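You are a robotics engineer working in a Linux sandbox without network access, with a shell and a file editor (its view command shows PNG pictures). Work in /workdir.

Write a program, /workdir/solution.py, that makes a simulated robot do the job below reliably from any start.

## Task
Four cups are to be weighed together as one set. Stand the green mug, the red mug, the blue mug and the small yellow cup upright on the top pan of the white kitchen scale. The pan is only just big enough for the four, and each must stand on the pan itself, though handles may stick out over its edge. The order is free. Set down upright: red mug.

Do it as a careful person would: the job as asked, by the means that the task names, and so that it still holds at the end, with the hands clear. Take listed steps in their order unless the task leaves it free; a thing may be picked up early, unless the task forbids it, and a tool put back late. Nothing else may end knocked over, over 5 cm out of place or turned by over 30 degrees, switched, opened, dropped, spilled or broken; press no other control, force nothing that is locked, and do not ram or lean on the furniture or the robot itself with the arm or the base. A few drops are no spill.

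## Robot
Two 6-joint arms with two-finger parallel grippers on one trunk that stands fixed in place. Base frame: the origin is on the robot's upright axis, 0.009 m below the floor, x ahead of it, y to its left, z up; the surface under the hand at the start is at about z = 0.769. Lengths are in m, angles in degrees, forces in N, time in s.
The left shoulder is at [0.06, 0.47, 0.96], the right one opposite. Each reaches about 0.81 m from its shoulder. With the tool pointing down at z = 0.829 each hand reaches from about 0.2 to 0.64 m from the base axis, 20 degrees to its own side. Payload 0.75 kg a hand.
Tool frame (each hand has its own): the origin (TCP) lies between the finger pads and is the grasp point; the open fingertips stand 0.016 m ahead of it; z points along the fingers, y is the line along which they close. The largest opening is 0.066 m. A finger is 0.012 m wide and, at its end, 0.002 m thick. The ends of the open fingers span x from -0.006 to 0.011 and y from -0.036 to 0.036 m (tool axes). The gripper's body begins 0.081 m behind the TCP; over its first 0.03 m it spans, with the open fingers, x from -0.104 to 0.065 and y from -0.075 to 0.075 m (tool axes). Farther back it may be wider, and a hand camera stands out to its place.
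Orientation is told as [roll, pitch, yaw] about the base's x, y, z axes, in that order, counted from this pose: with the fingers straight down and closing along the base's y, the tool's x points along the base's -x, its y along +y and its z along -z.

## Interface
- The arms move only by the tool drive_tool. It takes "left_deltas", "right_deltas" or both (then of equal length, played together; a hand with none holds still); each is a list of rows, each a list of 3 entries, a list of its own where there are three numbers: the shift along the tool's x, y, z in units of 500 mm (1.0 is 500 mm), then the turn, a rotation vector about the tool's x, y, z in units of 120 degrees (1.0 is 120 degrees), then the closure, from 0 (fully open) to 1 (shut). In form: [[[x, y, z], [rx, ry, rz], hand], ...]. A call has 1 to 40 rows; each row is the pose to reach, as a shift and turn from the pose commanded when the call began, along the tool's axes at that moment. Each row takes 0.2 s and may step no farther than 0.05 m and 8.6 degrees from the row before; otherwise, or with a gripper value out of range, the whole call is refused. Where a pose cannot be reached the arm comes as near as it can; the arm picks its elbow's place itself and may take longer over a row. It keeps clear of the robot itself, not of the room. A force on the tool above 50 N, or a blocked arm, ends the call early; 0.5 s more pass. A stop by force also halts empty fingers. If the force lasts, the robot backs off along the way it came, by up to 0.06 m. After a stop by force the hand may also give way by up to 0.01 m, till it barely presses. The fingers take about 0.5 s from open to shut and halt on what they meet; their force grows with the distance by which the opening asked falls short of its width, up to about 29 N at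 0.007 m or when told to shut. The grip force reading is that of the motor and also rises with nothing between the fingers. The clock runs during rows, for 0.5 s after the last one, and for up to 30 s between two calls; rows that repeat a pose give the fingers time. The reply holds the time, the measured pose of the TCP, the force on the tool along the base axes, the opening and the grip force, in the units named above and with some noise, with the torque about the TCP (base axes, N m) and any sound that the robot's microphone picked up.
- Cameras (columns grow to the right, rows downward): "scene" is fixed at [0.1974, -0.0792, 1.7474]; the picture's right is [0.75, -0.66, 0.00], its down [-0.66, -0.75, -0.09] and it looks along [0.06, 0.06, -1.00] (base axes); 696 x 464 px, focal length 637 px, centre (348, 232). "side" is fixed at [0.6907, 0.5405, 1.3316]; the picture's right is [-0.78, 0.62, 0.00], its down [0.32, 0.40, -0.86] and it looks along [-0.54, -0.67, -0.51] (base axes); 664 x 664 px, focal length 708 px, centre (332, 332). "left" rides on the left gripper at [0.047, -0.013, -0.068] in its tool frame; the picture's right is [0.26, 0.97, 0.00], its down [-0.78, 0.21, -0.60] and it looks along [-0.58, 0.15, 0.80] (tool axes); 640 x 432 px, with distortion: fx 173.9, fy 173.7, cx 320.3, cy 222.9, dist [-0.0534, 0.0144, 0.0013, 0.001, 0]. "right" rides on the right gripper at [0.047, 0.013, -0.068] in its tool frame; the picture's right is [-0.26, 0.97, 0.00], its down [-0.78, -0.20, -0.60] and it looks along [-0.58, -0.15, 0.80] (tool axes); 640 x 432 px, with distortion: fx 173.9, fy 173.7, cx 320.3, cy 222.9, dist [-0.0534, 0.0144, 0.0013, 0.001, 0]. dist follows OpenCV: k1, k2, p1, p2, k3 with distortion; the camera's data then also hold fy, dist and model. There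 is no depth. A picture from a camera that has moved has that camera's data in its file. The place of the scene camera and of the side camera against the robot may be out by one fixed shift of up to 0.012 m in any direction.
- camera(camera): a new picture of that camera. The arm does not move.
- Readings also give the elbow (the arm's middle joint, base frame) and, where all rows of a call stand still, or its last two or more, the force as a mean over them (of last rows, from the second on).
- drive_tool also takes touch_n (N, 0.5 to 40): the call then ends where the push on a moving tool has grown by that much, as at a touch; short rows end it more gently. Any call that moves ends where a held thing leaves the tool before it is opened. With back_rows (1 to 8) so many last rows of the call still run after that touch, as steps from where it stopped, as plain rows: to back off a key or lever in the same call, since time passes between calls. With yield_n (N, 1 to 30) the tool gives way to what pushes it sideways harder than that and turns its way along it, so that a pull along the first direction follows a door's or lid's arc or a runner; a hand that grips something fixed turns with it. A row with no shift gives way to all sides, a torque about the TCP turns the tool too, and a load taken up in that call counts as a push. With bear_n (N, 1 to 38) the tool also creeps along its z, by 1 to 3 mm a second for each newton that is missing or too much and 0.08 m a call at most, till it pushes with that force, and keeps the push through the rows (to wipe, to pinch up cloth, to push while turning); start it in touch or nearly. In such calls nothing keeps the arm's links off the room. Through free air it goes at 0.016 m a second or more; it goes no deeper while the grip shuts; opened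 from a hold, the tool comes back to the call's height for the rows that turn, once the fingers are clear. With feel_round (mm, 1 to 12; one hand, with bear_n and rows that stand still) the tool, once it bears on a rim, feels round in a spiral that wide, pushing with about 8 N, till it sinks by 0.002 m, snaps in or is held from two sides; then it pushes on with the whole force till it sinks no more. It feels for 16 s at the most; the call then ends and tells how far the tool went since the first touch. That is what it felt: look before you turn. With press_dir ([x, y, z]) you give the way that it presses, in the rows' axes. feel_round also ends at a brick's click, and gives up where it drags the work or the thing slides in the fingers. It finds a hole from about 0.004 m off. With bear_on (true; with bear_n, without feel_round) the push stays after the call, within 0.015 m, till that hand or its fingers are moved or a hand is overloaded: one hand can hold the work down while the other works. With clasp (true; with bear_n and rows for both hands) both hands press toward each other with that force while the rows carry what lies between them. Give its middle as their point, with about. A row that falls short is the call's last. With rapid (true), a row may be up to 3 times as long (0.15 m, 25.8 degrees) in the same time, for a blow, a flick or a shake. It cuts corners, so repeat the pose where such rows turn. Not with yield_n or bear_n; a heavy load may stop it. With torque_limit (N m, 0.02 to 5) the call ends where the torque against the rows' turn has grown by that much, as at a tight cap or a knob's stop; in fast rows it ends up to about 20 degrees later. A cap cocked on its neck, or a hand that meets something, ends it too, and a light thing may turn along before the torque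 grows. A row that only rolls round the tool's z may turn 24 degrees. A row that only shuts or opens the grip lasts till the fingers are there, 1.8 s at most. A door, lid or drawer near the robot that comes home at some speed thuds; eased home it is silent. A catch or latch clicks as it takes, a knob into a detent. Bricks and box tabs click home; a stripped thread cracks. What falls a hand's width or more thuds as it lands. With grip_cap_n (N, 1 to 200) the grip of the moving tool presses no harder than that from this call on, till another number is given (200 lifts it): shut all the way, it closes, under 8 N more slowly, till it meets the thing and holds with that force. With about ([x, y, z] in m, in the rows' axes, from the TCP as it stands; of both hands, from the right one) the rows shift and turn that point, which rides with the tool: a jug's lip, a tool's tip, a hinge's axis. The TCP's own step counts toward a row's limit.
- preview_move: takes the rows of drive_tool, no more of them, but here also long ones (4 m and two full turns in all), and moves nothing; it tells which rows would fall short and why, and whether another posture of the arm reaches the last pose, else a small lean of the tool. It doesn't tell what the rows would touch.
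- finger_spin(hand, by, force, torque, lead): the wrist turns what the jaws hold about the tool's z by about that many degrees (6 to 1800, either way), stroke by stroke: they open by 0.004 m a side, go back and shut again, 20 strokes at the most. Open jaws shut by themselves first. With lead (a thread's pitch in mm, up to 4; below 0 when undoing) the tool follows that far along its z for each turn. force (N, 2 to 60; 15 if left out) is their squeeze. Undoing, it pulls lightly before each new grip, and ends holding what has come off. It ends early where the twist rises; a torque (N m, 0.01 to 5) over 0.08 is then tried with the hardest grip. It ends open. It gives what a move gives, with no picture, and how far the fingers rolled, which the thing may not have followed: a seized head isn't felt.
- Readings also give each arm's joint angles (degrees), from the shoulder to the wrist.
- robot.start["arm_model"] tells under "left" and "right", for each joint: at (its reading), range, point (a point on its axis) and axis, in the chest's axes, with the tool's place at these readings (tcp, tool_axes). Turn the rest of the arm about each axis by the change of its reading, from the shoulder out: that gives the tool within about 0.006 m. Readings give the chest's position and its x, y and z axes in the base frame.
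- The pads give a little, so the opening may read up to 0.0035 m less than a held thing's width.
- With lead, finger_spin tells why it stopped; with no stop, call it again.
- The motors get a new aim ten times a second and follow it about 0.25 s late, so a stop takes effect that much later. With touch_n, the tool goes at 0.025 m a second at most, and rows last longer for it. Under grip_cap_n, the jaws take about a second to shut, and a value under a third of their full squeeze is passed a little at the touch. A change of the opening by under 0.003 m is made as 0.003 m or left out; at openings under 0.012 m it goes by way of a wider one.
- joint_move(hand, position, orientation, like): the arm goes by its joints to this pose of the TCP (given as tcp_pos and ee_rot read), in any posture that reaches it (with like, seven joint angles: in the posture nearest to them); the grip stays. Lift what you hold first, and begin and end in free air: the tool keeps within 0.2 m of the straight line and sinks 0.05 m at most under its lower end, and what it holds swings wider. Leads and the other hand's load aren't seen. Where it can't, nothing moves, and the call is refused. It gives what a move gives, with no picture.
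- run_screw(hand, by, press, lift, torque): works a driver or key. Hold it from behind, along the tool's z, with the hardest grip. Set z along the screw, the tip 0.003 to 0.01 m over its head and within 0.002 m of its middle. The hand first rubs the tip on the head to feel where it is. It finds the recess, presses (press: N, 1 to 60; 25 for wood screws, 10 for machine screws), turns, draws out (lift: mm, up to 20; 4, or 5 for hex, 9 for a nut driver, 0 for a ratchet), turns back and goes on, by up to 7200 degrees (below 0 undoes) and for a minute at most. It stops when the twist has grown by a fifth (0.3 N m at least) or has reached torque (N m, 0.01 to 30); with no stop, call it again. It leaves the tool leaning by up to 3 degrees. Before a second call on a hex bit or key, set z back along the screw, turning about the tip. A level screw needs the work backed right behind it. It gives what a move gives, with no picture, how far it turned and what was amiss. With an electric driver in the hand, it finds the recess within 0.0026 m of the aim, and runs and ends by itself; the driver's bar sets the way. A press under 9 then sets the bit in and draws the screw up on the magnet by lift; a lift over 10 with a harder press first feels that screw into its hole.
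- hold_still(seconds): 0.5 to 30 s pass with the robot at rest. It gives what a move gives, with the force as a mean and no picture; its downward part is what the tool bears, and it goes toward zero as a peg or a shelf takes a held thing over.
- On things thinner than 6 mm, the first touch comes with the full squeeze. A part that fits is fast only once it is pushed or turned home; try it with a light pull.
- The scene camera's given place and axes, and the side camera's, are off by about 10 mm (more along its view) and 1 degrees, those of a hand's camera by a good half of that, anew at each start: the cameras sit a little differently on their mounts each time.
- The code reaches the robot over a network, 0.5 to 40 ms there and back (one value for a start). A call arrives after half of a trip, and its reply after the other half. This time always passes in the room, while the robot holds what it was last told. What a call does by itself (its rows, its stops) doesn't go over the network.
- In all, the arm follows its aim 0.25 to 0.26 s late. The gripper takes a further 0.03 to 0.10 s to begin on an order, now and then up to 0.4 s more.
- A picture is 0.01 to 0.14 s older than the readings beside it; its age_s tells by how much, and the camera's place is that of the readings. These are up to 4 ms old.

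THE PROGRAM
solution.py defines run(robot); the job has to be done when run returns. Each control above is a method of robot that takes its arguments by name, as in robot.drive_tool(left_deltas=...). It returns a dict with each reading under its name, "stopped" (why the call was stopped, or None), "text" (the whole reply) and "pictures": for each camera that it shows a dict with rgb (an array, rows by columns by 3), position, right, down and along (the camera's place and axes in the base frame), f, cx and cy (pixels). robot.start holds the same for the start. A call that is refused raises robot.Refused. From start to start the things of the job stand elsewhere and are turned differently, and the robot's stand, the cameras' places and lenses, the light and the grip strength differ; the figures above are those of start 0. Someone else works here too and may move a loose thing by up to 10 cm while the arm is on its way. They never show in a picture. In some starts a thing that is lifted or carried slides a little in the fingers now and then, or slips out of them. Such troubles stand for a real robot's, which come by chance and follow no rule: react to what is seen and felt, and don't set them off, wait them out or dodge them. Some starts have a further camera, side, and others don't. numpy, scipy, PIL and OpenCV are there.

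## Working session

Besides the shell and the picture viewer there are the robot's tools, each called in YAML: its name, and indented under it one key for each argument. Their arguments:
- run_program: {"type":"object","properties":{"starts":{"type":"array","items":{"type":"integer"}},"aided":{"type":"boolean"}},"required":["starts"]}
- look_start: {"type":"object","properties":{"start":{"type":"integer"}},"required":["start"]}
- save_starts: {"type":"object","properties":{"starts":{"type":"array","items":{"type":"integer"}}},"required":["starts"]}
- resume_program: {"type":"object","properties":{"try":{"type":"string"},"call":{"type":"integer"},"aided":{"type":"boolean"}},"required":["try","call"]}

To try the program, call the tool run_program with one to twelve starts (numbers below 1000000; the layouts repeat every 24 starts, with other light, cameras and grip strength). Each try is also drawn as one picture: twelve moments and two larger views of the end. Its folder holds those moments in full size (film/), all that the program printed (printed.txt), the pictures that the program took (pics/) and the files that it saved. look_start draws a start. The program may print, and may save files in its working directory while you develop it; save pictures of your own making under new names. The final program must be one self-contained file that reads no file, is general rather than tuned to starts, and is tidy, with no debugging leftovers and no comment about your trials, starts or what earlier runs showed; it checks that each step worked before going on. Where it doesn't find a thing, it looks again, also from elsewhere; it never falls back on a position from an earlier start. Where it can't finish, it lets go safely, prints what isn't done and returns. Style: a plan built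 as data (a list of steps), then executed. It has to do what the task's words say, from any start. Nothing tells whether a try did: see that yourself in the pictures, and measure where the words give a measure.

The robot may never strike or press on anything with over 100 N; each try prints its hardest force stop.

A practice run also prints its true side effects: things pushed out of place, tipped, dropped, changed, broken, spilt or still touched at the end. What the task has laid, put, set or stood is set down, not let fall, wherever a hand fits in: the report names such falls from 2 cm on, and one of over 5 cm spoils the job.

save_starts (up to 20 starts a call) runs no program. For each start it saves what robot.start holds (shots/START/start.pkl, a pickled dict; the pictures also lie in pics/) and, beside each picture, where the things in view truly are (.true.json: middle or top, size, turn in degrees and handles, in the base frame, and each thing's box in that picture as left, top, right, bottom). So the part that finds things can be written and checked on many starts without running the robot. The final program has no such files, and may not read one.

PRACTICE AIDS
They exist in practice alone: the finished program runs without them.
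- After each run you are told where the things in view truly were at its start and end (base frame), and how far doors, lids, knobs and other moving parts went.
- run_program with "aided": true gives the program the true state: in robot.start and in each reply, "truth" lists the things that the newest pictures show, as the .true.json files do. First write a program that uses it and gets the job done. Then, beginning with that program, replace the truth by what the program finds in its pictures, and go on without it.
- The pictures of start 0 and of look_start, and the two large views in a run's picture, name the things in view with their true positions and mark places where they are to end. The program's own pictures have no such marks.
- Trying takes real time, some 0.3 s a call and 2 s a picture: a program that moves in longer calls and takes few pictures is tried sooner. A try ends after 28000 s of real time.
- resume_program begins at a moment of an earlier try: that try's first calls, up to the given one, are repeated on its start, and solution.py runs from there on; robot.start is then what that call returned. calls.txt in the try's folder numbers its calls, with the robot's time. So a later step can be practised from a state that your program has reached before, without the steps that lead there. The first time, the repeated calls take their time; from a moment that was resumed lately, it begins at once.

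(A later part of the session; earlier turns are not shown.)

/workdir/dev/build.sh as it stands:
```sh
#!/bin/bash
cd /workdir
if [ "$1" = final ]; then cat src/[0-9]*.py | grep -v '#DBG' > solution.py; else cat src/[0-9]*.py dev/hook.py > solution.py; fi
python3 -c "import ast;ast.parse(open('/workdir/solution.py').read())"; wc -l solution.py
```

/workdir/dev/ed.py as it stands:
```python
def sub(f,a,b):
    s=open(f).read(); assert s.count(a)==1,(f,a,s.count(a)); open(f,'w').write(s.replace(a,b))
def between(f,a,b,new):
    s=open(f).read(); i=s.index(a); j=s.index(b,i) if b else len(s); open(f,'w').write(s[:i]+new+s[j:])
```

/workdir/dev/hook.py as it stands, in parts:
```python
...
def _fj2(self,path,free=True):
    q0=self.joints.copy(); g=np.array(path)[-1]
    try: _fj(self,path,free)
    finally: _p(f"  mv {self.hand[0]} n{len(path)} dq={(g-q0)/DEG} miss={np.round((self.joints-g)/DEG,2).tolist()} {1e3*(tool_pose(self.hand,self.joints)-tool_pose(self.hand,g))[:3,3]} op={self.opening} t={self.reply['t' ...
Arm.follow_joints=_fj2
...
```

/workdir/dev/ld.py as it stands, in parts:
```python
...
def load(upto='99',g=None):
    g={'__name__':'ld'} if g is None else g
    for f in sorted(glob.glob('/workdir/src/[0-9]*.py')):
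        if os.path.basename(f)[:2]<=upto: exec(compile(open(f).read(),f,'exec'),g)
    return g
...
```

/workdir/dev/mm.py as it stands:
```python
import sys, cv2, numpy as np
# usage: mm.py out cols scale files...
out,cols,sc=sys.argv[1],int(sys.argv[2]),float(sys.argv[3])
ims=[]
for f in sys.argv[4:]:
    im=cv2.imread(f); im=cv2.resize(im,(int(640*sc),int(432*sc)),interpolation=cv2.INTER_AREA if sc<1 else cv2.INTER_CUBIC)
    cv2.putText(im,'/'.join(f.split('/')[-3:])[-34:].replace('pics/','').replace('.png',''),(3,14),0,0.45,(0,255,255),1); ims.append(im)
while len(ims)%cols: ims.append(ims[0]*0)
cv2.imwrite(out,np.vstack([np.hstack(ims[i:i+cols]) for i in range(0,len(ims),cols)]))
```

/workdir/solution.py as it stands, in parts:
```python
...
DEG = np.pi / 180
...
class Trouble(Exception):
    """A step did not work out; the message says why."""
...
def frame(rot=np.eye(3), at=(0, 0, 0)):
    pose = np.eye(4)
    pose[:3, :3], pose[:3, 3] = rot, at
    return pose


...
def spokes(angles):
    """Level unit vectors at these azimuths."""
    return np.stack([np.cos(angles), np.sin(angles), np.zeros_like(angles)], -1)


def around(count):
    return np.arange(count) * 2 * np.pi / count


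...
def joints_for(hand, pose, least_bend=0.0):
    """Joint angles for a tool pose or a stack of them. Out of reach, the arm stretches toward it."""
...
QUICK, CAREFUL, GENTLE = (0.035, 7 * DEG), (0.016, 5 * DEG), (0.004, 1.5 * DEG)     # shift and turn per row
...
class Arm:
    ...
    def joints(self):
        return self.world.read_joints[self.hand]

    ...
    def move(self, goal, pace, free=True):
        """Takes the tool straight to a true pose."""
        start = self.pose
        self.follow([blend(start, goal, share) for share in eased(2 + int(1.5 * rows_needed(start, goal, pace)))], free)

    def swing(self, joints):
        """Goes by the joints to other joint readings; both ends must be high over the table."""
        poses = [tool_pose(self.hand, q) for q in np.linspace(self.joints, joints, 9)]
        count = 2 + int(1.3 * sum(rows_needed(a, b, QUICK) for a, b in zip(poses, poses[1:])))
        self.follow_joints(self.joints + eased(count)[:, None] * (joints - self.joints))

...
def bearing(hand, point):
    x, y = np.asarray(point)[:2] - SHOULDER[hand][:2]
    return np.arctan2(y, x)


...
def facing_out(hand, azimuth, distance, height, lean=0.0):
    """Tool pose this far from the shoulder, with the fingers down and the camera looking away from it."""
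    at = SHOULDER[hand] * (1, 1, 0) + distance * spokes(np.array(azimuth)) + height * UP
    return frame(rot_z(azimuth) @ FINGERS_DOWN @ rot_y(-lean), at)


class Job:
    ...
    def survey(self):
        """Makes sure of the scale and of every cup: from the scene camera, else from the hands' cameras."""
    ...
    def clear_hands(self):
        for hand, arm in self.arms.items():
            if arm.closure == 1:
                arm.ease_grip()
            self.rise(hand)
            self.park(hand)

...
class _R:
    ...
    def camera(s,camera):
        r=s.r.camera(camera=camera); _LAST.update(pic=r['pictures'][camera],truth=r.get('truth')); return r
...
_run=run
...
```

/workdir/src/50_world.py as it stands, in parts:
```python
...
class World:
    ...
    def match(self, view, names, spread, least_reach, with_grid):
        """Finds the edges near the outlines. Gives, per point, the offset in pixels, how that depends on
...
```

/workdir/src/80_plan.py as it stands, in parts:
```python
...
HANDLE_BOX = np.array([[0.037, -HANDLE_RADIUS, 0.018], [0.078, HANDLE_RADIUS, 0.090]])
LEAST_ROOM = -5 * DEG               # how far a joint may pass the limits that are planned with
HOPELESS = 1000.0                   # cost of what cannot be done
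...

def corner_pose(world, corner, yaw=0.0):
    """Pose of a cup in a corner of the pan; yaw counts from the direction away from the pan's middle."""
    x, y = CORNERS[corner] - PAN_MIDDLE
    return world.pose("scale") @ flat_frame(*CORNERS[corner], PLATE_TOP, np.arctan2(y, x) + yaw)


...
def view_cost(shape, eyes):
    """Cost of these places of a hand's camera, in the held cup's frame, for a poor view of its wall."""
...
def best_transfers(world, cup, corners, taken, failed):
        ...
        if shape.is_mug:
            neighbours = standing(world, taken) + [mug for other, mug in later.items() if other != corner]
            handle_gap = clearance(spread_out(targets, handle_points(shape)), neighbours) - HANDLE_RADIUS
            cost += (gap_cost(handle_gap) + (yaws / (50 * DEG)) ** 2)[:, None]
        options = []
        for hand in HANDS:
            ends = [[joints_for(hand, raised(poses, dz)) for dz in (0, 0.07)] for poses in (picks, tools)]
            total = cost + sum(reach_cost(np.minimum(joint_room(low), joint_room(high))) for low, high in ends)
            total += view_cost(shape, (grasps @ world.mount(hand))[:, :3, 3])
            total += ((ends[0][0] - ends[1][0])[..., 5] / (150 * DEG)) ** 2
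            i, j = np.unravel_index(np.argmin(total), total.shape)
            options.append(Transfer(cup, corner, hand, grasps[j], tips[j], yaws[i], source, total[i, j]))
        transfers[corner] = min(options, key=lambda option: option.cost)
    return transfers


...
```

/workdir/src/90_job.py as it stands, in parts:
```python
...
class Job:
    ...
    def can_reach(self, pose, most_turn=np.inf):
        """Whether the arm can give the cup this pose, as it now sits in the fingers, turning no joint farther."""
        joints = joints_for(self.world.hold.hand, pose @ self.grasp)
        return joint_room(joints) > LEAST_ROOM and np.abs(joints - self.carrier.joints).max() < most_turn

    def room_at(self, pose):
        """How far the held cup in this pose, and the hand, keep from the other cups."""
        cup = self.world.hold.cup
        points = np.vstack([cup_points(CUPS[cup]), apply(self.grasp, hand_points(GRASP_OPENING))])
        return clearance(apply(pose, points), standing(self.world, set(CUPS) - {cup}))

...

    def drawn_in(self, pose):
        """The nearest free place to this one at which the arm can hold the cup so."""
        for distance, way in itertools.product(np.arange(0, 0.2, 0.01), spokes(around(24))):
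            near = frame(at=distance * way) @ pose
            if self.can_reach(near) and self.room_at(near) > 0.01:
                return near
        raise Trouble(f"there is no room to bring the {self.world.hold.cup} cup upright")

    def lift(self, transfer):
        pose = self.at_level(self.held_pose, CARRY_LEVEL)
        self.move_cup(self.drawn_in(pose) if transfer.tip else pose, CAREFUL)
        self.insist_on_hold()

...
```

```bash
cd /workdir && tail -5 runs/031_start141/calls.txt | cut -c1-150; sed -n 62,80p runs/031_start141/calls.txt | cut -c1-100; tail -22 runs/025_start102/solution.py | cut -c1-200; cat dev/dangle.py
```

```text
252 622.3 s camera
253 624.7 s drive_tool
254 624.7 s camera
255 627.4 s drive_tool
256 635.9 s drive_tool
62 120.7 s camera
63 123.7 s drive_tool
64 123.7 s camera
65 130.3 s drive_tool
66 130.3 s camera
67 138.7 s drive_tool
68 138.7 s camera
69 140.3 s drive_tool
70 142.4 s drive_tool
71 142.4 s camera
72 148.5 s drive_tool
73 156.6 s drive_tool
74 156.6 s camera
75 171.4 s drive_tool
76 172.2 s drive_tool
77 172.2 s camera
78 173.5 s drive_tool
79 176.5 s drive_tool
80 176.5 s camera
            r=getattr(s.r,n)(**k)
            extra=[x for x in r if not x.startswith(('left_','right_','chest')) and x not in('t','stopped','text','pictures','truth') and 'joints allow' not in x]
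            if r.get('stopped') or extra: _p('  REPLY',r.get('stopped'),[(x,r[x]) for x in extra])
            return r
        return f
_run=run
def run(robot):
    _run(_R(robot))

def run(robot):
    import base64
    ws,h=_pk.loads(base64.b64decode("gASVU2gAAAAAAABCMGcAAIAElSVnAAAAAAAAfZQojAVzdGF0ZZSMFm51bXB5Ll9jb3JlLm11bHRpYXJyYXmUjAxfcmVjb25zdHJ1Y3SUk5SMBW51bXB5lIwHbmRhcnJheZSTlEsAhZRDAWKUh5RSlChLAUs4hZRoBYw
    robot=_R(robot); job=Job.__new__(Job); job.robot,job.world=robot,w
    for hand in HANDS: w.arm_moved(hand,joints_for(hand,read_pose(robot.start,hand)))
    job.arms={hand:Arm(robot,w,hand) for hand in HANDS}; job.aligned={'right'}; job.unseen=set()
    job.failed=[Transfer('red',1,'right',np.eye(4),0,flat_frame(*w['red'][:2],w['table'][0],w['red'][2]),0)]
    for a in job.arms.values(): a.aim=a.joints-a.trailing(a.joints).mean(0)
    job.arms['right'].closure=1.0
    try: job.put_aside()
    except Trouble as e: print(e)
    job.clear_hands(); job.look('scene')


def _tr(job,at):
    ms=[x for x in _LAST['truth'] if 'mug' in x['name']]
    if not ms: return None
    m=min(ms,key=lambda x:np.linalg.norm(x['centre'][:2]-at[:2])); return m['tilt']
def run(robot):
    job=Job(_R(robot)); job.clear_hands(); job.survey()
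    rng=np.random.default_rng(int(abs(robot.start['left_tcp_pos'][0])*1e4)+int(job.world['scale'][0]*1e4))
    for cup in ('green','red','blue'):
        try:
            job.survey()
            t=[x for x in choose_transfers(job.world,[]) if x.cup==cup][0]; bite=rng.uniform(0.005,.0095); job.failed=[t]; arm=job.arms[t.hand]
            job.approach(t); job.bring_hand(t,.038-bite,.001,CAREFUL); arm.set_opening(0.,200); job.world.take_hold(t.cup,t.hand)
            job.world.hold.pose=inverse(t.grasp); at=job.held_pose[:3,3]; msg=''
            try:
                if rng.random()<.1: job.lift(t)
                else:
                    arm.move(job.at_level(job.held_pose,CARRY_LEVEL)@job.grasp,CAREFUL); job.carry(t)
            except Trouble as e: msg=str(e)[-28:]
            at=job.world.pose(cup)[:3,3]
            print(cup,'bite',round(bite*1e3,1),msg,'v',_N[0],'tilt',round(tilt_of(job.world.pose(cup))/DEG),'true',_tr(job,at),end=' -> ')
            for _ in range(3):
                try: job.put_aside(); job.clear_hands(); break
                except Trouble as e: print(str(e)[-60:],end='; ')
            job.look('scene'); print('v',_N[0],'true',_tr(job,at))
        except Trouble as e:
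            print('END',e); job.clear_hands()
    job.failed=[]
    for _ in range(MOST_PLANS):
        try:
            job.put_aside(); job.clear_hands(); job.survey(); job.execute(make_plan(job.world, job.failed))
            if len(corners_taken(job.world)) == len(CUPS):
                print("All four"); return
        except (Trouble, robot.Refused) as trouble: print("anew:", str(trouble)[-60:])
    job.give_up()
```

```bash
cd /workdir && cat > dev/resume.py <<'E'

def run(robot):
    r=_R(robot); z=[[[0,0,0],[0,0,0],0]]*3
    st=dict(robot.drive_tool(left_deltas=z,right_deltas=z))
    st['pictures']={c:robot.camera(camera=c)['pictures'][c] for c in ('left','right','scene')}
    r.start=st; _run(r)
E
dev/build.sh; cat dev/resume.py >> solution.py
```

```text
1959 solution.py
```

resume_program:
  try: "031_start141"
  call: 256
  aided: true

```text
start 141: the program ran to its end; ended at 1223 s after 333 calls; force stops 10, the hardest at 50 N; side effects: none; picture: runs/033_start141/film.png
truly, at the start (base frame, m): weighing cup middle [0.456, 0.581, 0.789], turned -38.0 degrees; kitchen scale pan top [0.593, 0.671, 0.785], turned 52.0 degrees; rinsing mug middle [0.542, 0.476, 0.811], turned 141.0 degrees; mug middle [0.697, 0.391, 0.811], turned -38.0 degrees; mug middle [0.324, 0.685, 0.811], turned 142.0 degrees; kitchen scale middle [0.607, 0.66, 0.776], turned 52.0 degrees
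truly, at the end (base frame, m): weighing cup middle [0.534, 0.665, 0.81], turned -46.0 degrees; kitchen scale pan top [0.593, 0.671, 0.785], turned 52.0 degrees; rinsing mug middle [0.667, 0.678, 0.832], turned 9.0 degrees; mug middle [0.6, 0.589, 0.832], turned -87.0 degrees; mug middle [0.584, 0.748, 0.832], turned 94.0 degrees
truly, parts that move: kitchen scale tare button slides from 0 (shut) to 2 (open) mm: -0 at the start, -0 to -0 on the way, -0 at the end; thermometer button slides from 0 (shut) to 2 (open) mm: -0 at the start, -0 to -0 on the way, -0 at the end
Planning anew: the left arm stopped: stopped in row 5 (left hand): the force on the tool passed its limit at 50 N (the readings are from after the stop); the commanded pose is now the measured one
Planning anew: the left arm stopped: stopped in row 3 (left hand): the force on the tool passed its limit at 50 N (the readings are from after the stop); the commanded pose is now the measured one
Planning anew: the left arm stopped: stopped in row 3 (left hand): the force on the tool passed its limit at 50 N (the readings are from after the stop); the commanded pose is now the measured one
Planning anew: the red cup has slid in the fingers
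Planning anew: the left arm stopped: stopped in row 5 (left hand): the force on the tool passed its limit at 50 N (the readings are from after the stop); the commanded pose is now the measured one
Planning anew: the left arm stopped: stopped in row 3 (left hand): the force on the tool passed its limit at 50 N (the readings are from after the stop); the commanded pose is now the measured one
Planning anew: the left arm stopped: stopped in row 7 (left hand): the force on the tool passed its limit at 50 N (the readings are from after the stop); the commanded pose is now the measured one
Planning anew: the left arm stopped: stopped in row 4 (left hand): the force on the tool passed its limit at 50 N (the readings are from after the stop); the commanded pose is now the measured one
Planning anew: the left arm stopped: stopped in row 3 (left hand): the force on the tool passed its limit at 50 N (the readings are from after the stop); the commanded pose is now the measured one
Planning anew: the left arm stopped: stopped in row 3 (left hand): the force on the tool passed its limit at 50 N (the readings are from after the stop); the commanded pose is now the measured one
Planning anew: the left arm stopped: stopped in row 4 (left hand): the force on the tool passed its limit at 50 N (the readings are from after the stop); the commanded pose is now the measured one
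All four cups stand on the pan.
```

```bash
cd /workdir && sed -n '1,400p' runs/033_start141/trace.txt | grep -v "REPLY" | sed 's/dT=\[[^]]*\]//; s/the left arm stopped: stopped in//; s/(left hand).*//; s/miss=\[[^]]*\]//' | awk '/^approach red/{p=1} p' | head -52 | cut -c1-175
```

```text
approach red 3 left 6.9 32
  mv l n42 dq=[-107.5   66.5  -59.6   -9.3  -42.9   77.4]  [ 1.4 -1.2  4. ] op=0.0198 t=890.3
  v55 l [m7:1.0 r160:1.0] miss= 
  mv l n6 dq=[-0.1  0.5  8.8 -0.9 -8.4  1.3]  [-0.5 -0.9  0.1] op=0.0399 t=894.0
  v56 l [m8:1.0 r163:1.0] miss= 
grip red 3 left 6.9 32
  mv l n7 dq=[ 0.   3.1  4.3 -0.7 -7.5  1.1]  [-0.3 -0.8  3.4] op=0.0399 t=896.6
  v57 l [m10:1.0 r143:1.0] miss= 
  mv l n2 dq=[ 0.   0.2  0.4 -0.  -0.9 -0.1]  [-0.7 -0.6  1.2] op=0.0399 t=898.1
  v58 l [m10:1.0 r141:1.0] miss= 
  v59 l [m10:1.0 r108:0.9] miss=  held=[ 1.  -1.5 13.5  1.7 -3.3 -1.8] tilt=29.6 sc=[-111.1 -362.4   -5.2] true=[-129.9 -342.1  -33. ] 30
lift red 3 left 6.9 32
  mv l n11 dq=[  3.9   1.1 -19.6  -2.3  47.8  -4.5]  [-1.  -1.2  0.5] op=0.0045 t=904.5
  v60 l [m55:1.0 r108:1.0] miss=  held=[ 1.1 -1.4 13.7  2.1 -3.3 -1.9] tilt=0.6 sc=[-161.8 -253.    27.5] true=[-164.1 -251.1   26. ] 1
TROUBLE the red cup has slid in the fingers
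put_aside
  v61 l [m55:1.0 r108:1.0] miss=  held=[ 1.1 -1.3 13.8  2.2 -3.3 -1.9] tilt=0.6 sc=[-161.8 -253.    27.5] true=[-164.1 -251.1   26. ] 1
  mv l n5 dq=[ 0.3  4.4 -8.6  0.4  3.8 -0.4]  [-0.9  0.8 -0.9] op=0.0045 t=907.0
  v62 l [m60:1.0 r108:1.0] miss=  held=[ 1.1 -1.4 13.8  2.1 -3.3 -1.9] tilt=0.4 sc=[-153.9 -255.1   27.3] true=[-157.  -253.4   25. ] 0
  mv l n17 dq=[-0.1 -1.  10.   0.3 -9.2  1.5]  [-1.  -0.5 -5.2] op=0.0045 t=911.6
  v63 l [m46:1.0 r108:1.0] miss=  held=[ 1.  -1.4 13.7  1.9 -3.5 -1.8] tilt=0.3 sc=[-154.4 -256.3  -19.8] true=[-157.1 -254.8  -21. ] 0
  mv l n3 dq=[-0.   0.1  0.5 -0.  -0.5  0.1]  [1.1 0.3 2.5] op=0.0045 t=913.4
  v64 l [m46:1.0 r108:1.0] miss=  held=[ 1.  -1.4 13.7  2.1 -3.6 -1.8] tilt=0.3 sc=[-153.6 -256.9  -19.9] true=[-156.5 -255.5  -21. ] 0
release red 3 left 6.9 32
  v65 l [m45:1.0 r127:1.0] miss= 
  mv l n10 dq=[ -0.   -1.9 -14.1  -0.1  15.7  -3.2]  [-0.1 -2.5 -1.9] op=0.0204 t=918.0
  v66 l [m66:1.0 r159:1.0] miss= 
clear_hands
  mv l n38 dq=[103.7 -75.9  83.3  14.2  -1.6 -72.9]  [ 0.3  1.1 -0.5] op=0.0204 t=926.8
survey
  v67 s [b138:1.0 g142:1.0 m432:0.8 r168:1.0 s190:1.0 y90:1.0] miss=
approach red 3 left 0.4 0
  mv l n38 dq=[-106.5   72.7  -77.1  -11.   -10.5   29.4]  [ 1.3 -0.8  2.4] op=0.0204 t=938.5
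  v68 l [m207:1.0 r111:0.9] miss= 
  mv l n6 dq=[  0.1  -4.6  18.6   0.  -13.5   2.2]  [-0.3  0.1 -2.1] op=0.0405 t=942.2
  v69 l [m150:1.0 r152:1.0] miss= 
grip red 3 left 0.4 0
  mv l n6 dq=[-0.   1.2  7.1 -0.2 -8.   1.3]  [-1.  -0.2  3. ] op=0.0405 t=944.6
  v70 l [m101:1.0 r140:1.0] miss= 
  mv l n2 dq=[-0.   0.8 -0.8  0.2  0.1 -0.3]  [-2.9  0.7 -3.1] op=0.0405 t=946.2
  v71 l [m99:1.0 r136:1.0] miss= 
  mv l n2 dq=[ 0.   0.1 -0.6 -0.1 -0.   0.1]  [-1.4  0.5 -3. ] op=0.0405 t=947.8
  v72 l [m97:1.0 r136:1.0] miss= 
  mv l n2 dq=[ 0.  -0.4  0.3 -0.1 -0.5  0.1]  [-0.5 -0.5 -2.4] op=0.0405 t=949.4
  v73 l [m89:1.0 r136:1.0] miss= 
  v74 l [m94:0.9 r100:1.0] miss=  held=[-0.1 -1.8  0.5 -1.8 -0.1  1. ] tilt=1.8 sc=[-153.9 -258.3  -20.1] true=[-158.1 -256.   -22. ] 2
lift red 3 left 0.4 0
  mv l n6 dq=[  0.6   1.  -11.2  -1.   11.3  -1.3]  [-0.1 -0.1  0.5] op=0.0039 t=953.5
  v75 l [m141:1.0 r99:1.0] miss=  held=[-0.1 -2.   0.4 -1.9 -0.3  1.1] tilt=0.4 sc=[-154.5 -259.2   28.1] true=[-156.9 -257.6   27. ] 0
carry red 3 left 0.4 0
  v76 s [b138:1.0 g142:1.0 m434:0.8 r167:0.7 s190:1.0 y90:1.0] miss= held=[-0.1 -2.   0.4 -1.9 -0.3  1.1] tilt=0.4 sc=[-154.7 -259.    28.1] true=[-156.9 -257.6   27. ] 0
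  mv l n11 dq=[ 10.7 -12.1  23.1  -4.   -3.6  33.1]  [ 38.9 -87.8 -29.3] op=0.0039 t=956.2
```

```bash
cd /workdir && grep -v "REPLY" runs/033_start141/trace.txt | sed 's/dT=\[[^]]*\]//; s/the left arm stopped: stopped in//; s/(left hand).*//; s/miss=\[[^]]*\]//' | awk '/^[a-z]/{a=$0} /^  mv/{m=$0} /^TROUBLE  *row/{print a" |"m" "$0}' | cut -c1-170; python3 dev/mm.py /tmp/a.png 3 0.45 runs/033_start141/v008.jpg runs/033_start141/v059.jpg runs/033_start141/v076.jpg
```

```text
carry blue 1 left 3.1 0 |  mv l n3 dq=[-0.  -5.2 14.1  0.1 -9.  -0.1]  [ -1.8   0.1 -15. ] op=0.0036 t=731.6 TROUBLE  row 5 
put_aside |  mv l n4 dq=[-0.1 -1.9  5.3  0.2 -4.  -0.1]  [-0.2  0.2  6.5] op=0.0036 t=734.5 TROUBLE  row 3 
put_aside |  mv l n4 dq=[-0.1 -1.8  5.   0.3 -3.7 -0.1]  [-1.2 -0.6  0.8] op=0.0036 t=737.4 TROUBLE  row 3 
carry red 3 left 0.4 0 |  mv l n11 dq=[ 10.7 -12.1  23.1  -4.   -3.6  33.1]  [ 38.9 -87.8 -29.3] op=0.0039 t=956.2 TROUBLE  row 5 
put_aside |  mv l n6 dq=[-0.1 -4.8 11.5 -0.3 -9.9  1.9]  [ 7.  -3.5 19.4] op=0.0039 t=957.9 TROUBLE  row 3 
carry red 3 left 0.3 0 |  mv l n11 dq=[  9.6 -10.2  17.9  -2.3  -1.   31. ]  [ 35.3 -75.5 -20.5] op=0.0051 t=1009.4 TROUBLE  row 7 
carry red 3 left 1.3 0 |  mv l n3 dq=[ 1.  -4.1 11.5 -2.5 -7.8 -1.3]  [ -5.4  -0.9 -15.8] op=0.0039 t=1068.7 TROUBLE  row 4 
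put_aside |  mv l n11 dq=[  0.8  -8.5  20.9  -1.4 -16.1  -3.3]  [ 1.3 -2.6  6.6] op=0.0039 t=1070.0 TROUBLE  row 3 
put_aside |  mv l n7 dq=[  0.8 -10.8  22.3  -1.2 -16.9  -3.5]  [ 8.3 -3.4  3.2] op=0.0039 t=1071.5 TROUBLE  row 3 
put_aside |  mv l n7 dq=[  0.7 -10.5  21.3  -1.  -16.2  -3.4]  [ 8.  -3.3  3.5] op=0.0039 t=1073.0 TROUBLE  row 4 
```

View /tmp/a.png

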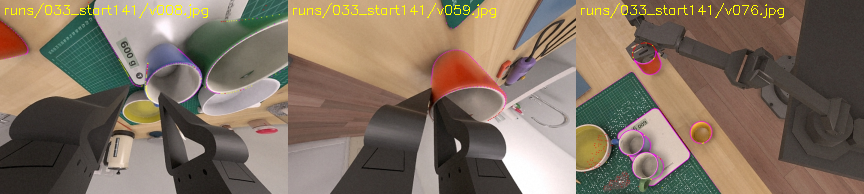

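```bash
cd /workdir && export OMP_NUM_THREADS=1 && python3 - <<'E'
import pickle,glob,re,numpy as np
def elbow(f):
    d=pickle.load(open(f,'rb')); w=pickle.loads(d['world']); return min(np.degrees(q[2]) for q in w['read_joints'].values())
last=None; out=[]
for l in open('runs/033_start141/trace.txt'):
    m=re.match(r'  v(\d+)',l)
    if m: last=int(m[1])
    if l.startswith('TROUBLE') and 'force' in l: out.append((round(elbow(f'runs/033_start141/v{last:03d}.pkl')),round(elbow(f'runs/033_start141/v{last+1:03d}.pkl'))))
print('elbow before/after the stops',out)
print(sorted(round(min(elbow(f) for f in glob.glob(d+'/v*.pkl'))) for d in glob.glob('runs/029*')+glob.glob('runs/030*')+glob.glob('runs/032*')))
E
```

```text
elbow before/after the stops [(15, 28), (28, 29), (29, 31), (35, 40), (40, 39), (42, 39), (19, 26), (26, 29), (29, 31), (31, 32)]
[14, 15, 17, 19, 19, 19, 29, 31, 31, 32, 33, 33, 35, 37, 37, 38, 39, 40, 40, 41, 42, 43, 46, 49, 59]
```

```bash
cd /workdir && python3 - <<'E'
import sys; sys.path.insert(0,'dev')
from ed import *
sub('dev/hook.py',""" t={self.reply['t']}")""",""" t={self.reply['t']} el={self.joints[2]/DEG:.0f} F={self.reply[self.hand+'_ft_force']}")""")
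E
dev/build.sh; cat dev/resume.py >> solution.py; cat >> solution.py <<'E'
def _run(r):
    job=Job(r); job.clear_hands(); job.survey(); a=job.arms['left']
    az=bearing('left',job.world['red'][:2])
    a.swing(joints_for('left',facing_out('left',az,.45,.92)))
    for d in (.5,.55,.57,.585,.57,.55,.5,.45):
        a.move(facing_out('left',az,d,.90),CAREFUL); print(d,round(a.joints[2]/DEG),a.reply['left_ft_force'])
E
```

```text
1959 solution.py
```

resume_program:
  try: "031_start141"
  call: 256
  aided: true

```text
start 141: the program ran to its end; ended at 710 s after 32 calls; force stops 0; side effects: none; picture: runs/034_start141/film.png
truly, at the start (base frame, m): weighing cup middle [0.456, 0.581, 0.789], turned -38.0 degrees; kitchen scale pan top [0.593, 0.671, 0.785], turned 52.0 degrees; rinsing mug middle [0.542, 0.476, 0.811], turned 141.0 degrees; mug middle [0.697, 0.391, 0.811], turned -38.0 degrees; mug middle [0.324, 0.685, 0.811], turned 142.0 degrees; kitchen scale middle [0.607, 0.66, 0.776], turned 52.0 degrees
truly, at the end (base frame, m): weighing cup middle [0.456, 0.581, 0.789], turned -38.0 degrees; kitchen scale pan top [0.593, 0.671, 0.785], turned 52.0 degrees; rinsing mug middle [0.668, 0.685, 0.832], turned 19.0 degrees; mug middle [0.786, 0.348, 0.811], turned -38.0 degrees; mug middle [0.584, 0.748, 0.832], turned 94.0 degrees; kitchen scale middle [0.607, 0.66, 0.776], turned 52.0 degrees; kitchen scale tare button middle [0.708, 0.65, 0.786], slid to -0.0 (shut 0.0, open 0.002); cutting mat middle [0.682, 0.772, 0.765], turned -38.0 degrees; green bowl middle [0.809, 0.723, 0.797], turned -38.0 degrees
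truly, parts that move: kitchen scale tare button slides from 0 (shut) to 2 (open) mm: -0 at the start, -0 to -0 on the way, -0 at the end
0.5 73 [-21.8, 2.3, -1.6]
0.55 53 [-29.8, 3.5, -3.7]
0.57 40 [-34.0, 2.8, -4.7]
0.585 25 [-32.8, 3.3, -4.8]
0.57 39 [39.0, -5.3, 1.9]
0.55 52 [32.9, -4.8, 0.9]
0.5 73 [24.5, -2.8, -0.1]
0.45 89 [21.1, -3.0, -0.7]
```

run_program:
  starts: [141]
  aided: true

```text
start 141: the program ran to its end; ended at 42 s after 18 calls; force stops 0; side effects: none; picture: runs/035_start141/film.png
truly, at the start (base frame, m): weighing cup middle [0.456, 0.581, 0.789], turned -38.0 degrees; kitchen scale pan top [0.593, 0.671, 0.785], turned 52.0 degrees; rinsing mug middle [0.542, 0.476, 0.811], turned 141.0 degrees; mug middle [0.697, 0.391, 0.811], turned -38.0 degrees; mug middle [0.324, 0.685, 0.811], turned 142.0 degrees; kitchen scale middle [0.607, 0.66, 0.776], turned 52.0 degrees
truly, at the end (base frame, m): weighing cup middle [0.456, 0.581, 0.789], turned -38.0 degrees; kitchen scale pan top [0.593, 0.671, 0.785], turned 52.0 degrees; rinsing mug middle [0.542, 0.476, 0.811], turned 141.0 degrees; mug middle [0.697, 0.391, 0.811], turned -38.0 degrees; mug middle [0.324, 0.685, 0.811], turned 142.0 degrees; kitchen scale middle [0.607, 0.66, 0.776], turned 52.0 degrees; kitchen scale tare button middle [0.708, 0.65, 0.786], slid to -0.0 (shut 0.0, open 0.002); cutting mat middle [0.682, 0.772, 0.765], turned -38.0 degrees; plastic lump middle [0.683, 0.804, 0.772]; green bowl middle [0.809, 0.723, 0.797], turned -38.0 degrees
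truly, parts that move: kitchen scale tare button slides from 0 (shut) to 2 (open) mm: -0 at the start, -0 to -0 on the way, -0 at the end
0.5 73 [-22.3, 2.0, -1.9]
0.55 52 [-29.5, 2.3, -4.0]
0.57 39 [-33.5, 3.8, -3.9]
0.585 25 [-33.6, 1.6, -3.8]
0.57 39 [39.5, -3.6, 2.5]
0.55 52 [33.2, -3.3, 1.2]
0.5 74 [25.3, -2.4, -1.6]
0.45 89 [19.8, -0.5, -0.9]
```

```bash
cd /workdir && export OMP_NUM_THREADS=1 && python3 - <<'E'
import sys; sys.path.insert(0,'dev')
from ed import *
f='src/80_plan.py'
sub(f,'''LEAST_ROOM = ''','''EASY_ELBOW = 52 * DEG               # with a straighter elbow, the joints' friction reads as a large force
LEAST_ROOM = ''')
sub(f,'''def corner_pose(''','''def stretch_cost(joints):
    return (np.maximum(EASY_ELBOW - joints[..., 2], 0) / (9 * DEG)) ** 2


def corner_pose(''')
sub(f,'''            total += view_cost(''','''            total += sum(stretch_cost((low + high) / 2) for low, high in ends)
            total += view_cost(''')
f='src/90_job.py'
between(f,'    def drawn_in','    def lift','''    def drawn_in(self, pose):
        """The nearest free place to this one at which the arm holds the cup with ease."""
        for distance, way in itertools.product(np.arange(0, 0.2, 0.01), spokes(around(24))):
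            near = frame(at=distance * way) @ pose
            stretched = stretch_cost(joints_for(self.world.hold.hand, near @ self.grasp)) > 0
            if self.can_reach(near) and not stretched and self.room_at(near) > 0.005:
                return near
        raise Trouble(f"there is no room to bring the {self.world.hold.cup} cup upright")

''')
E
python3 dev/far.py; dev/build.sh;  cat dev/resume.py >> solution.py
```

```text
4 0.0015190972222222222
1 green 0 0.67 [('g', 5), ('r', 0), ('y', 0), ('b', 1)] lean 15 tip 20 [ 10.  51.  56.   5.  49. -70.] True
7 red 1 0.669 [('r', 5), ('g', 0), ('b', 0)] lean 15 tip 20 [-9. 51. 57. -5. 49. 70.] True
21 red 2 0.726 [('r', 9), ('g', 1)] lean 15 tip 32 [-7. 59. 43.  1. 44. 68.] True
22 green 2 0.686 [('g', 6), ('b', 1)] lean 15 tip 26 [  1.  52.  55.  15.  47. -97.] True
1966 solution.py
```

resume_program:
  try: "031_start141"
  call: 256
  aided: true

```text
start 141: the program ran to its end; ended at 1049 s after 203 calls; force stops 0; side effects: none; picture: runs/036_start141/film.png
truly, at the start (base frame, m): weighing cup middle [0.456, 0.581, 0.789], turned -38.0 degrees; kitchen scale pan top [0.593, 0.671, 0.785], turned 52.0 degrees; rinsing mug middle [0.542, 0.476, 0.811], turned 141.0 degrees; mug middle [0.697, 0.391, 0.811], turned -38.0 degrees; mug middle [0.324, 0.685, 0.811], turned 142.0 degrees; kitchen scale middle [0.607, 0.66, 0.776], turned 52.0 degrees
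truly, at the end (base frame, m): weighing cup middle [0.533, 0.663, 0.81], turned -47.0 degrees; kitchen scale pan top [0.593, 0.671, 0.785], turned 52.0 degrees; rinsing mug middle [0.67, 0.669, 0.832], turned -14.0 degrees; mug middle [0.599, 0.594, 0.832], turned -88.0 degrees; mug middle [0.579, 0.747, 0.832], turned 110.0 degrees
truly, parts that move: kitchen scale tare button slides from 0 (shut) to 2 (open) mm: -0 at the start, -0 to -0 on the way, -0 at the end; thermometer button slides from 0 (shut) to 2 (open) mm: -0 at the start, -0 to -0 on the way, -0 at the end
Planning anew: the scale is not where it was
Planning anew: the red cup does not stand in its corner
All four cups stand on the pan.
```

```bash
cd /workdir && grep -v "REPLY" runs/036_start141/trace.txt | sed 's/dT=\[[^]]*\]//; s/the left arm stopped: stopped in//; s/(left hand).*//; s/miss=\[[^]]*\]//' | awk '/^approach/{printf "\n%s:",$0} /^(lift|carry|set_down|put_aside|release)/{printf " %s",$1} /^  mv/{match($0,/el=[0-9]+/); e=substr($0,RSTART+3,RLENGTH-3); match($0,/F=\[[-0-9]+/); f=substr($0,RSTART+3,RLENGTH-3); printf " %s/%s",e,f} /^TROUBLE/{printf " <%s>",$0}'
```

```text
 put_aside 79/-18 104/13 50/-27 49/7 49/17 99/-0
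approach blue 1 left 4.4 0: 34/-32 44/7 41/-32 45/6 46/35 47/35 lift 40/28 carry 50/23 <TROUBLE the scale is not where it was> put_aside 51/-24 51/4 release 38/-31 100/-1
approach green 0 left 3.2 0: 33/-29 46/9 52/5 53/8 lift 50/-0 carry 55/14 set_down 56/3 57/6 release 44/-26 100/-1
approach red 3 left 6.9 32: 39/-17 48/8 52/6 54/25 54/3 54/-1 lift 52/-4 carry 61/28 60/-23 61/-6 set_down 62/22 63/-3 release 54/1 100/-1 <TROUBLE the red cup does not stand in its corner> put_aside
approach blue 1 left 1.4 0: 45/-30 52/6 56/5 57/30 lift 50/-31 carry 57/10 set_down 58/5 58/8 release 49/-3 100/-1
approach red 3 left 0.0 0: 68/-19 71/3 76/4 lift 74/-0 carry 65/-24 set_down 66/3 66/-23 66/-7 66/2 66/-0 release 56/-1 100/-1
approach yellow 2 left 0.0 0: 115/0 125/2 126/3 126/9 lift 124/-1 carry 103/-13 95/-13 set_down 95/3 96/4 release 92/0 100/-1
```

```bash
cd /workdir && grep -v "REPLY\|  mv " runs/036_start141/trace.txt | sed 's/dT=\[[^]]*\]//; s/held=\[[^]]*\]//' > /tmp/t.txt; head -20 /tmp/t.txt | cut -c1-150; grep -B12 "does not stand in its" /tmp/t.txt | cut -c1-150; python3 dev/mm.py /tmp/a.png 2 0.6 runs/036_start141/v001.jpg runs/036_start141/v002.jpg
```

```text
put_aside
clear_hands
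survey
  v1 s [b163:0.8 r169:1.0 y90:1.0] miss=gms
  v2 l [b148:1.0 g88:1.0 L80:1.0 y90:0.6] miss=s 
  v3 l [g50:1.0 L80:1.0 r13:1.0 y40:1.0] miss=s 
  v4 l [b53:0.9 g141:0.9 L80:1.0 r98:0.8 y110:0.4] miss=s 
  v5 l [b76:0.9 g80:0.8 L80:0.9 y69:0.9] miss=s 
  v6 l [b19:0.9 g52:0.6 L80:0.9 s180:0.9 y110:0.8] miss= 
approach blue 1 left 4.4 0
  v7 l [b113:0.9 g107:0.8 L80:1.0 r45:0.9 s55:0.4] miss= 
  v8 l [b118:0.8 g69:0.8 r32:1.0 s59:0.5] miss= 
  v9 l [b119:0.7 g78:0.8 r33:1.0 s56:0.6] miss= 
grip blue 1 left 4.4 0
  v10 l [b108:0.9 g28:1.0 s43:0.8] miss= 
  v11 l [b105:0.9 g32:0.8 s43:0.7] miss= 
  v12 l [b105:1.0 g34:0.8 s43:0.7] miss= 
  v13 l [b67:0.8 g36:0.9 s43:0.8] miss=   tilt=1.8 sc=[ 54.9 -41.2 -19.6] true=[ 43.1 -40.9  -1. ] 2
lift blue 1 left 4.4 0
  v14 l [b99:1.0 g55:0.8 r45:1.0 s56:0.6] miss=   tilt=0.8 sc=[ 52.7 -44.6  34.4] true=[ 42.5 -40.2  50. ] 0
  v45 l [m103:0.7 r107:1.0 s34:1.0] miss=   tilt=1.0 sc=[-123.3 -160.2   25.4] true=[-125.6 -158.9   23. ] 0
  v46 l [b55:0.6 m90:1.0 r107:0.9 s64:0.7 y110:1.0] miss=   tilt=0.5 sc=[-53.3 -69.3  25.4] true=[-59.4 -69.7  23. ] 1
  v47 l [b76:1.0 g8:1.0 m47:1.0 r87:1.0 s55:0.9 y76:1.0] miss=   tilt=0.5 sc=[-45.5 -40.5  16.6] true=[-48.5 -40.8  15. ] 1
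set_down red 3 left 6.9 32
  v48 l [b81:1.0 m40:1.0 r95:0.8 s55:0.9 y76:1.0] miss=   tilt=0.1 sc=[-47.5 -42.6   8.4] true=[-50.6 -42.8   7. ] 0
  v49 l [b77:1.0 m35:1.0 r95:0.8 s54:0.9 y75:1.0] miss=   tilt=0.1 sc=[-47.9 -44.1   0.4] true=[-51.6 -44.8  -1. ] 0
release red 3 left 6.9 32
  v50 l [b77:1.0 m35:1.0 r118:0.8 s54:0.9 y56:1.0] miss= 
  v51 l [b71:1.0 g28:1.0 m166:1.0 r138:0.9 s62:1.0 y95:1.0] miss= 
check red 3 left 6.9 32
survey
  v52 s [b121:1.0 g138:1.0 m433:0.8 r161:1.0 s147:0.8 y90:1.0] miss=
TROUBLE the red cup does not stand in its corner
```

View /tmp/a.png

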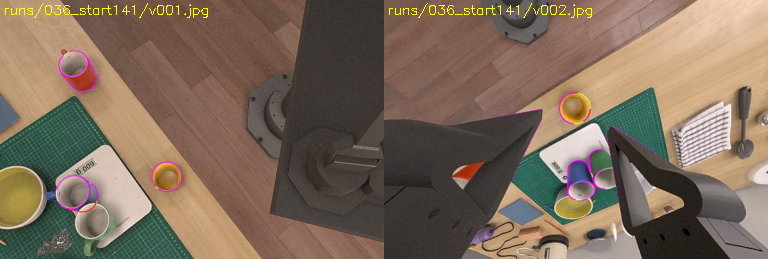

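```bash
cd /workdir && dev/build.sh && cp -r src dev/src_run037
```

```text
1966 solution.py
```

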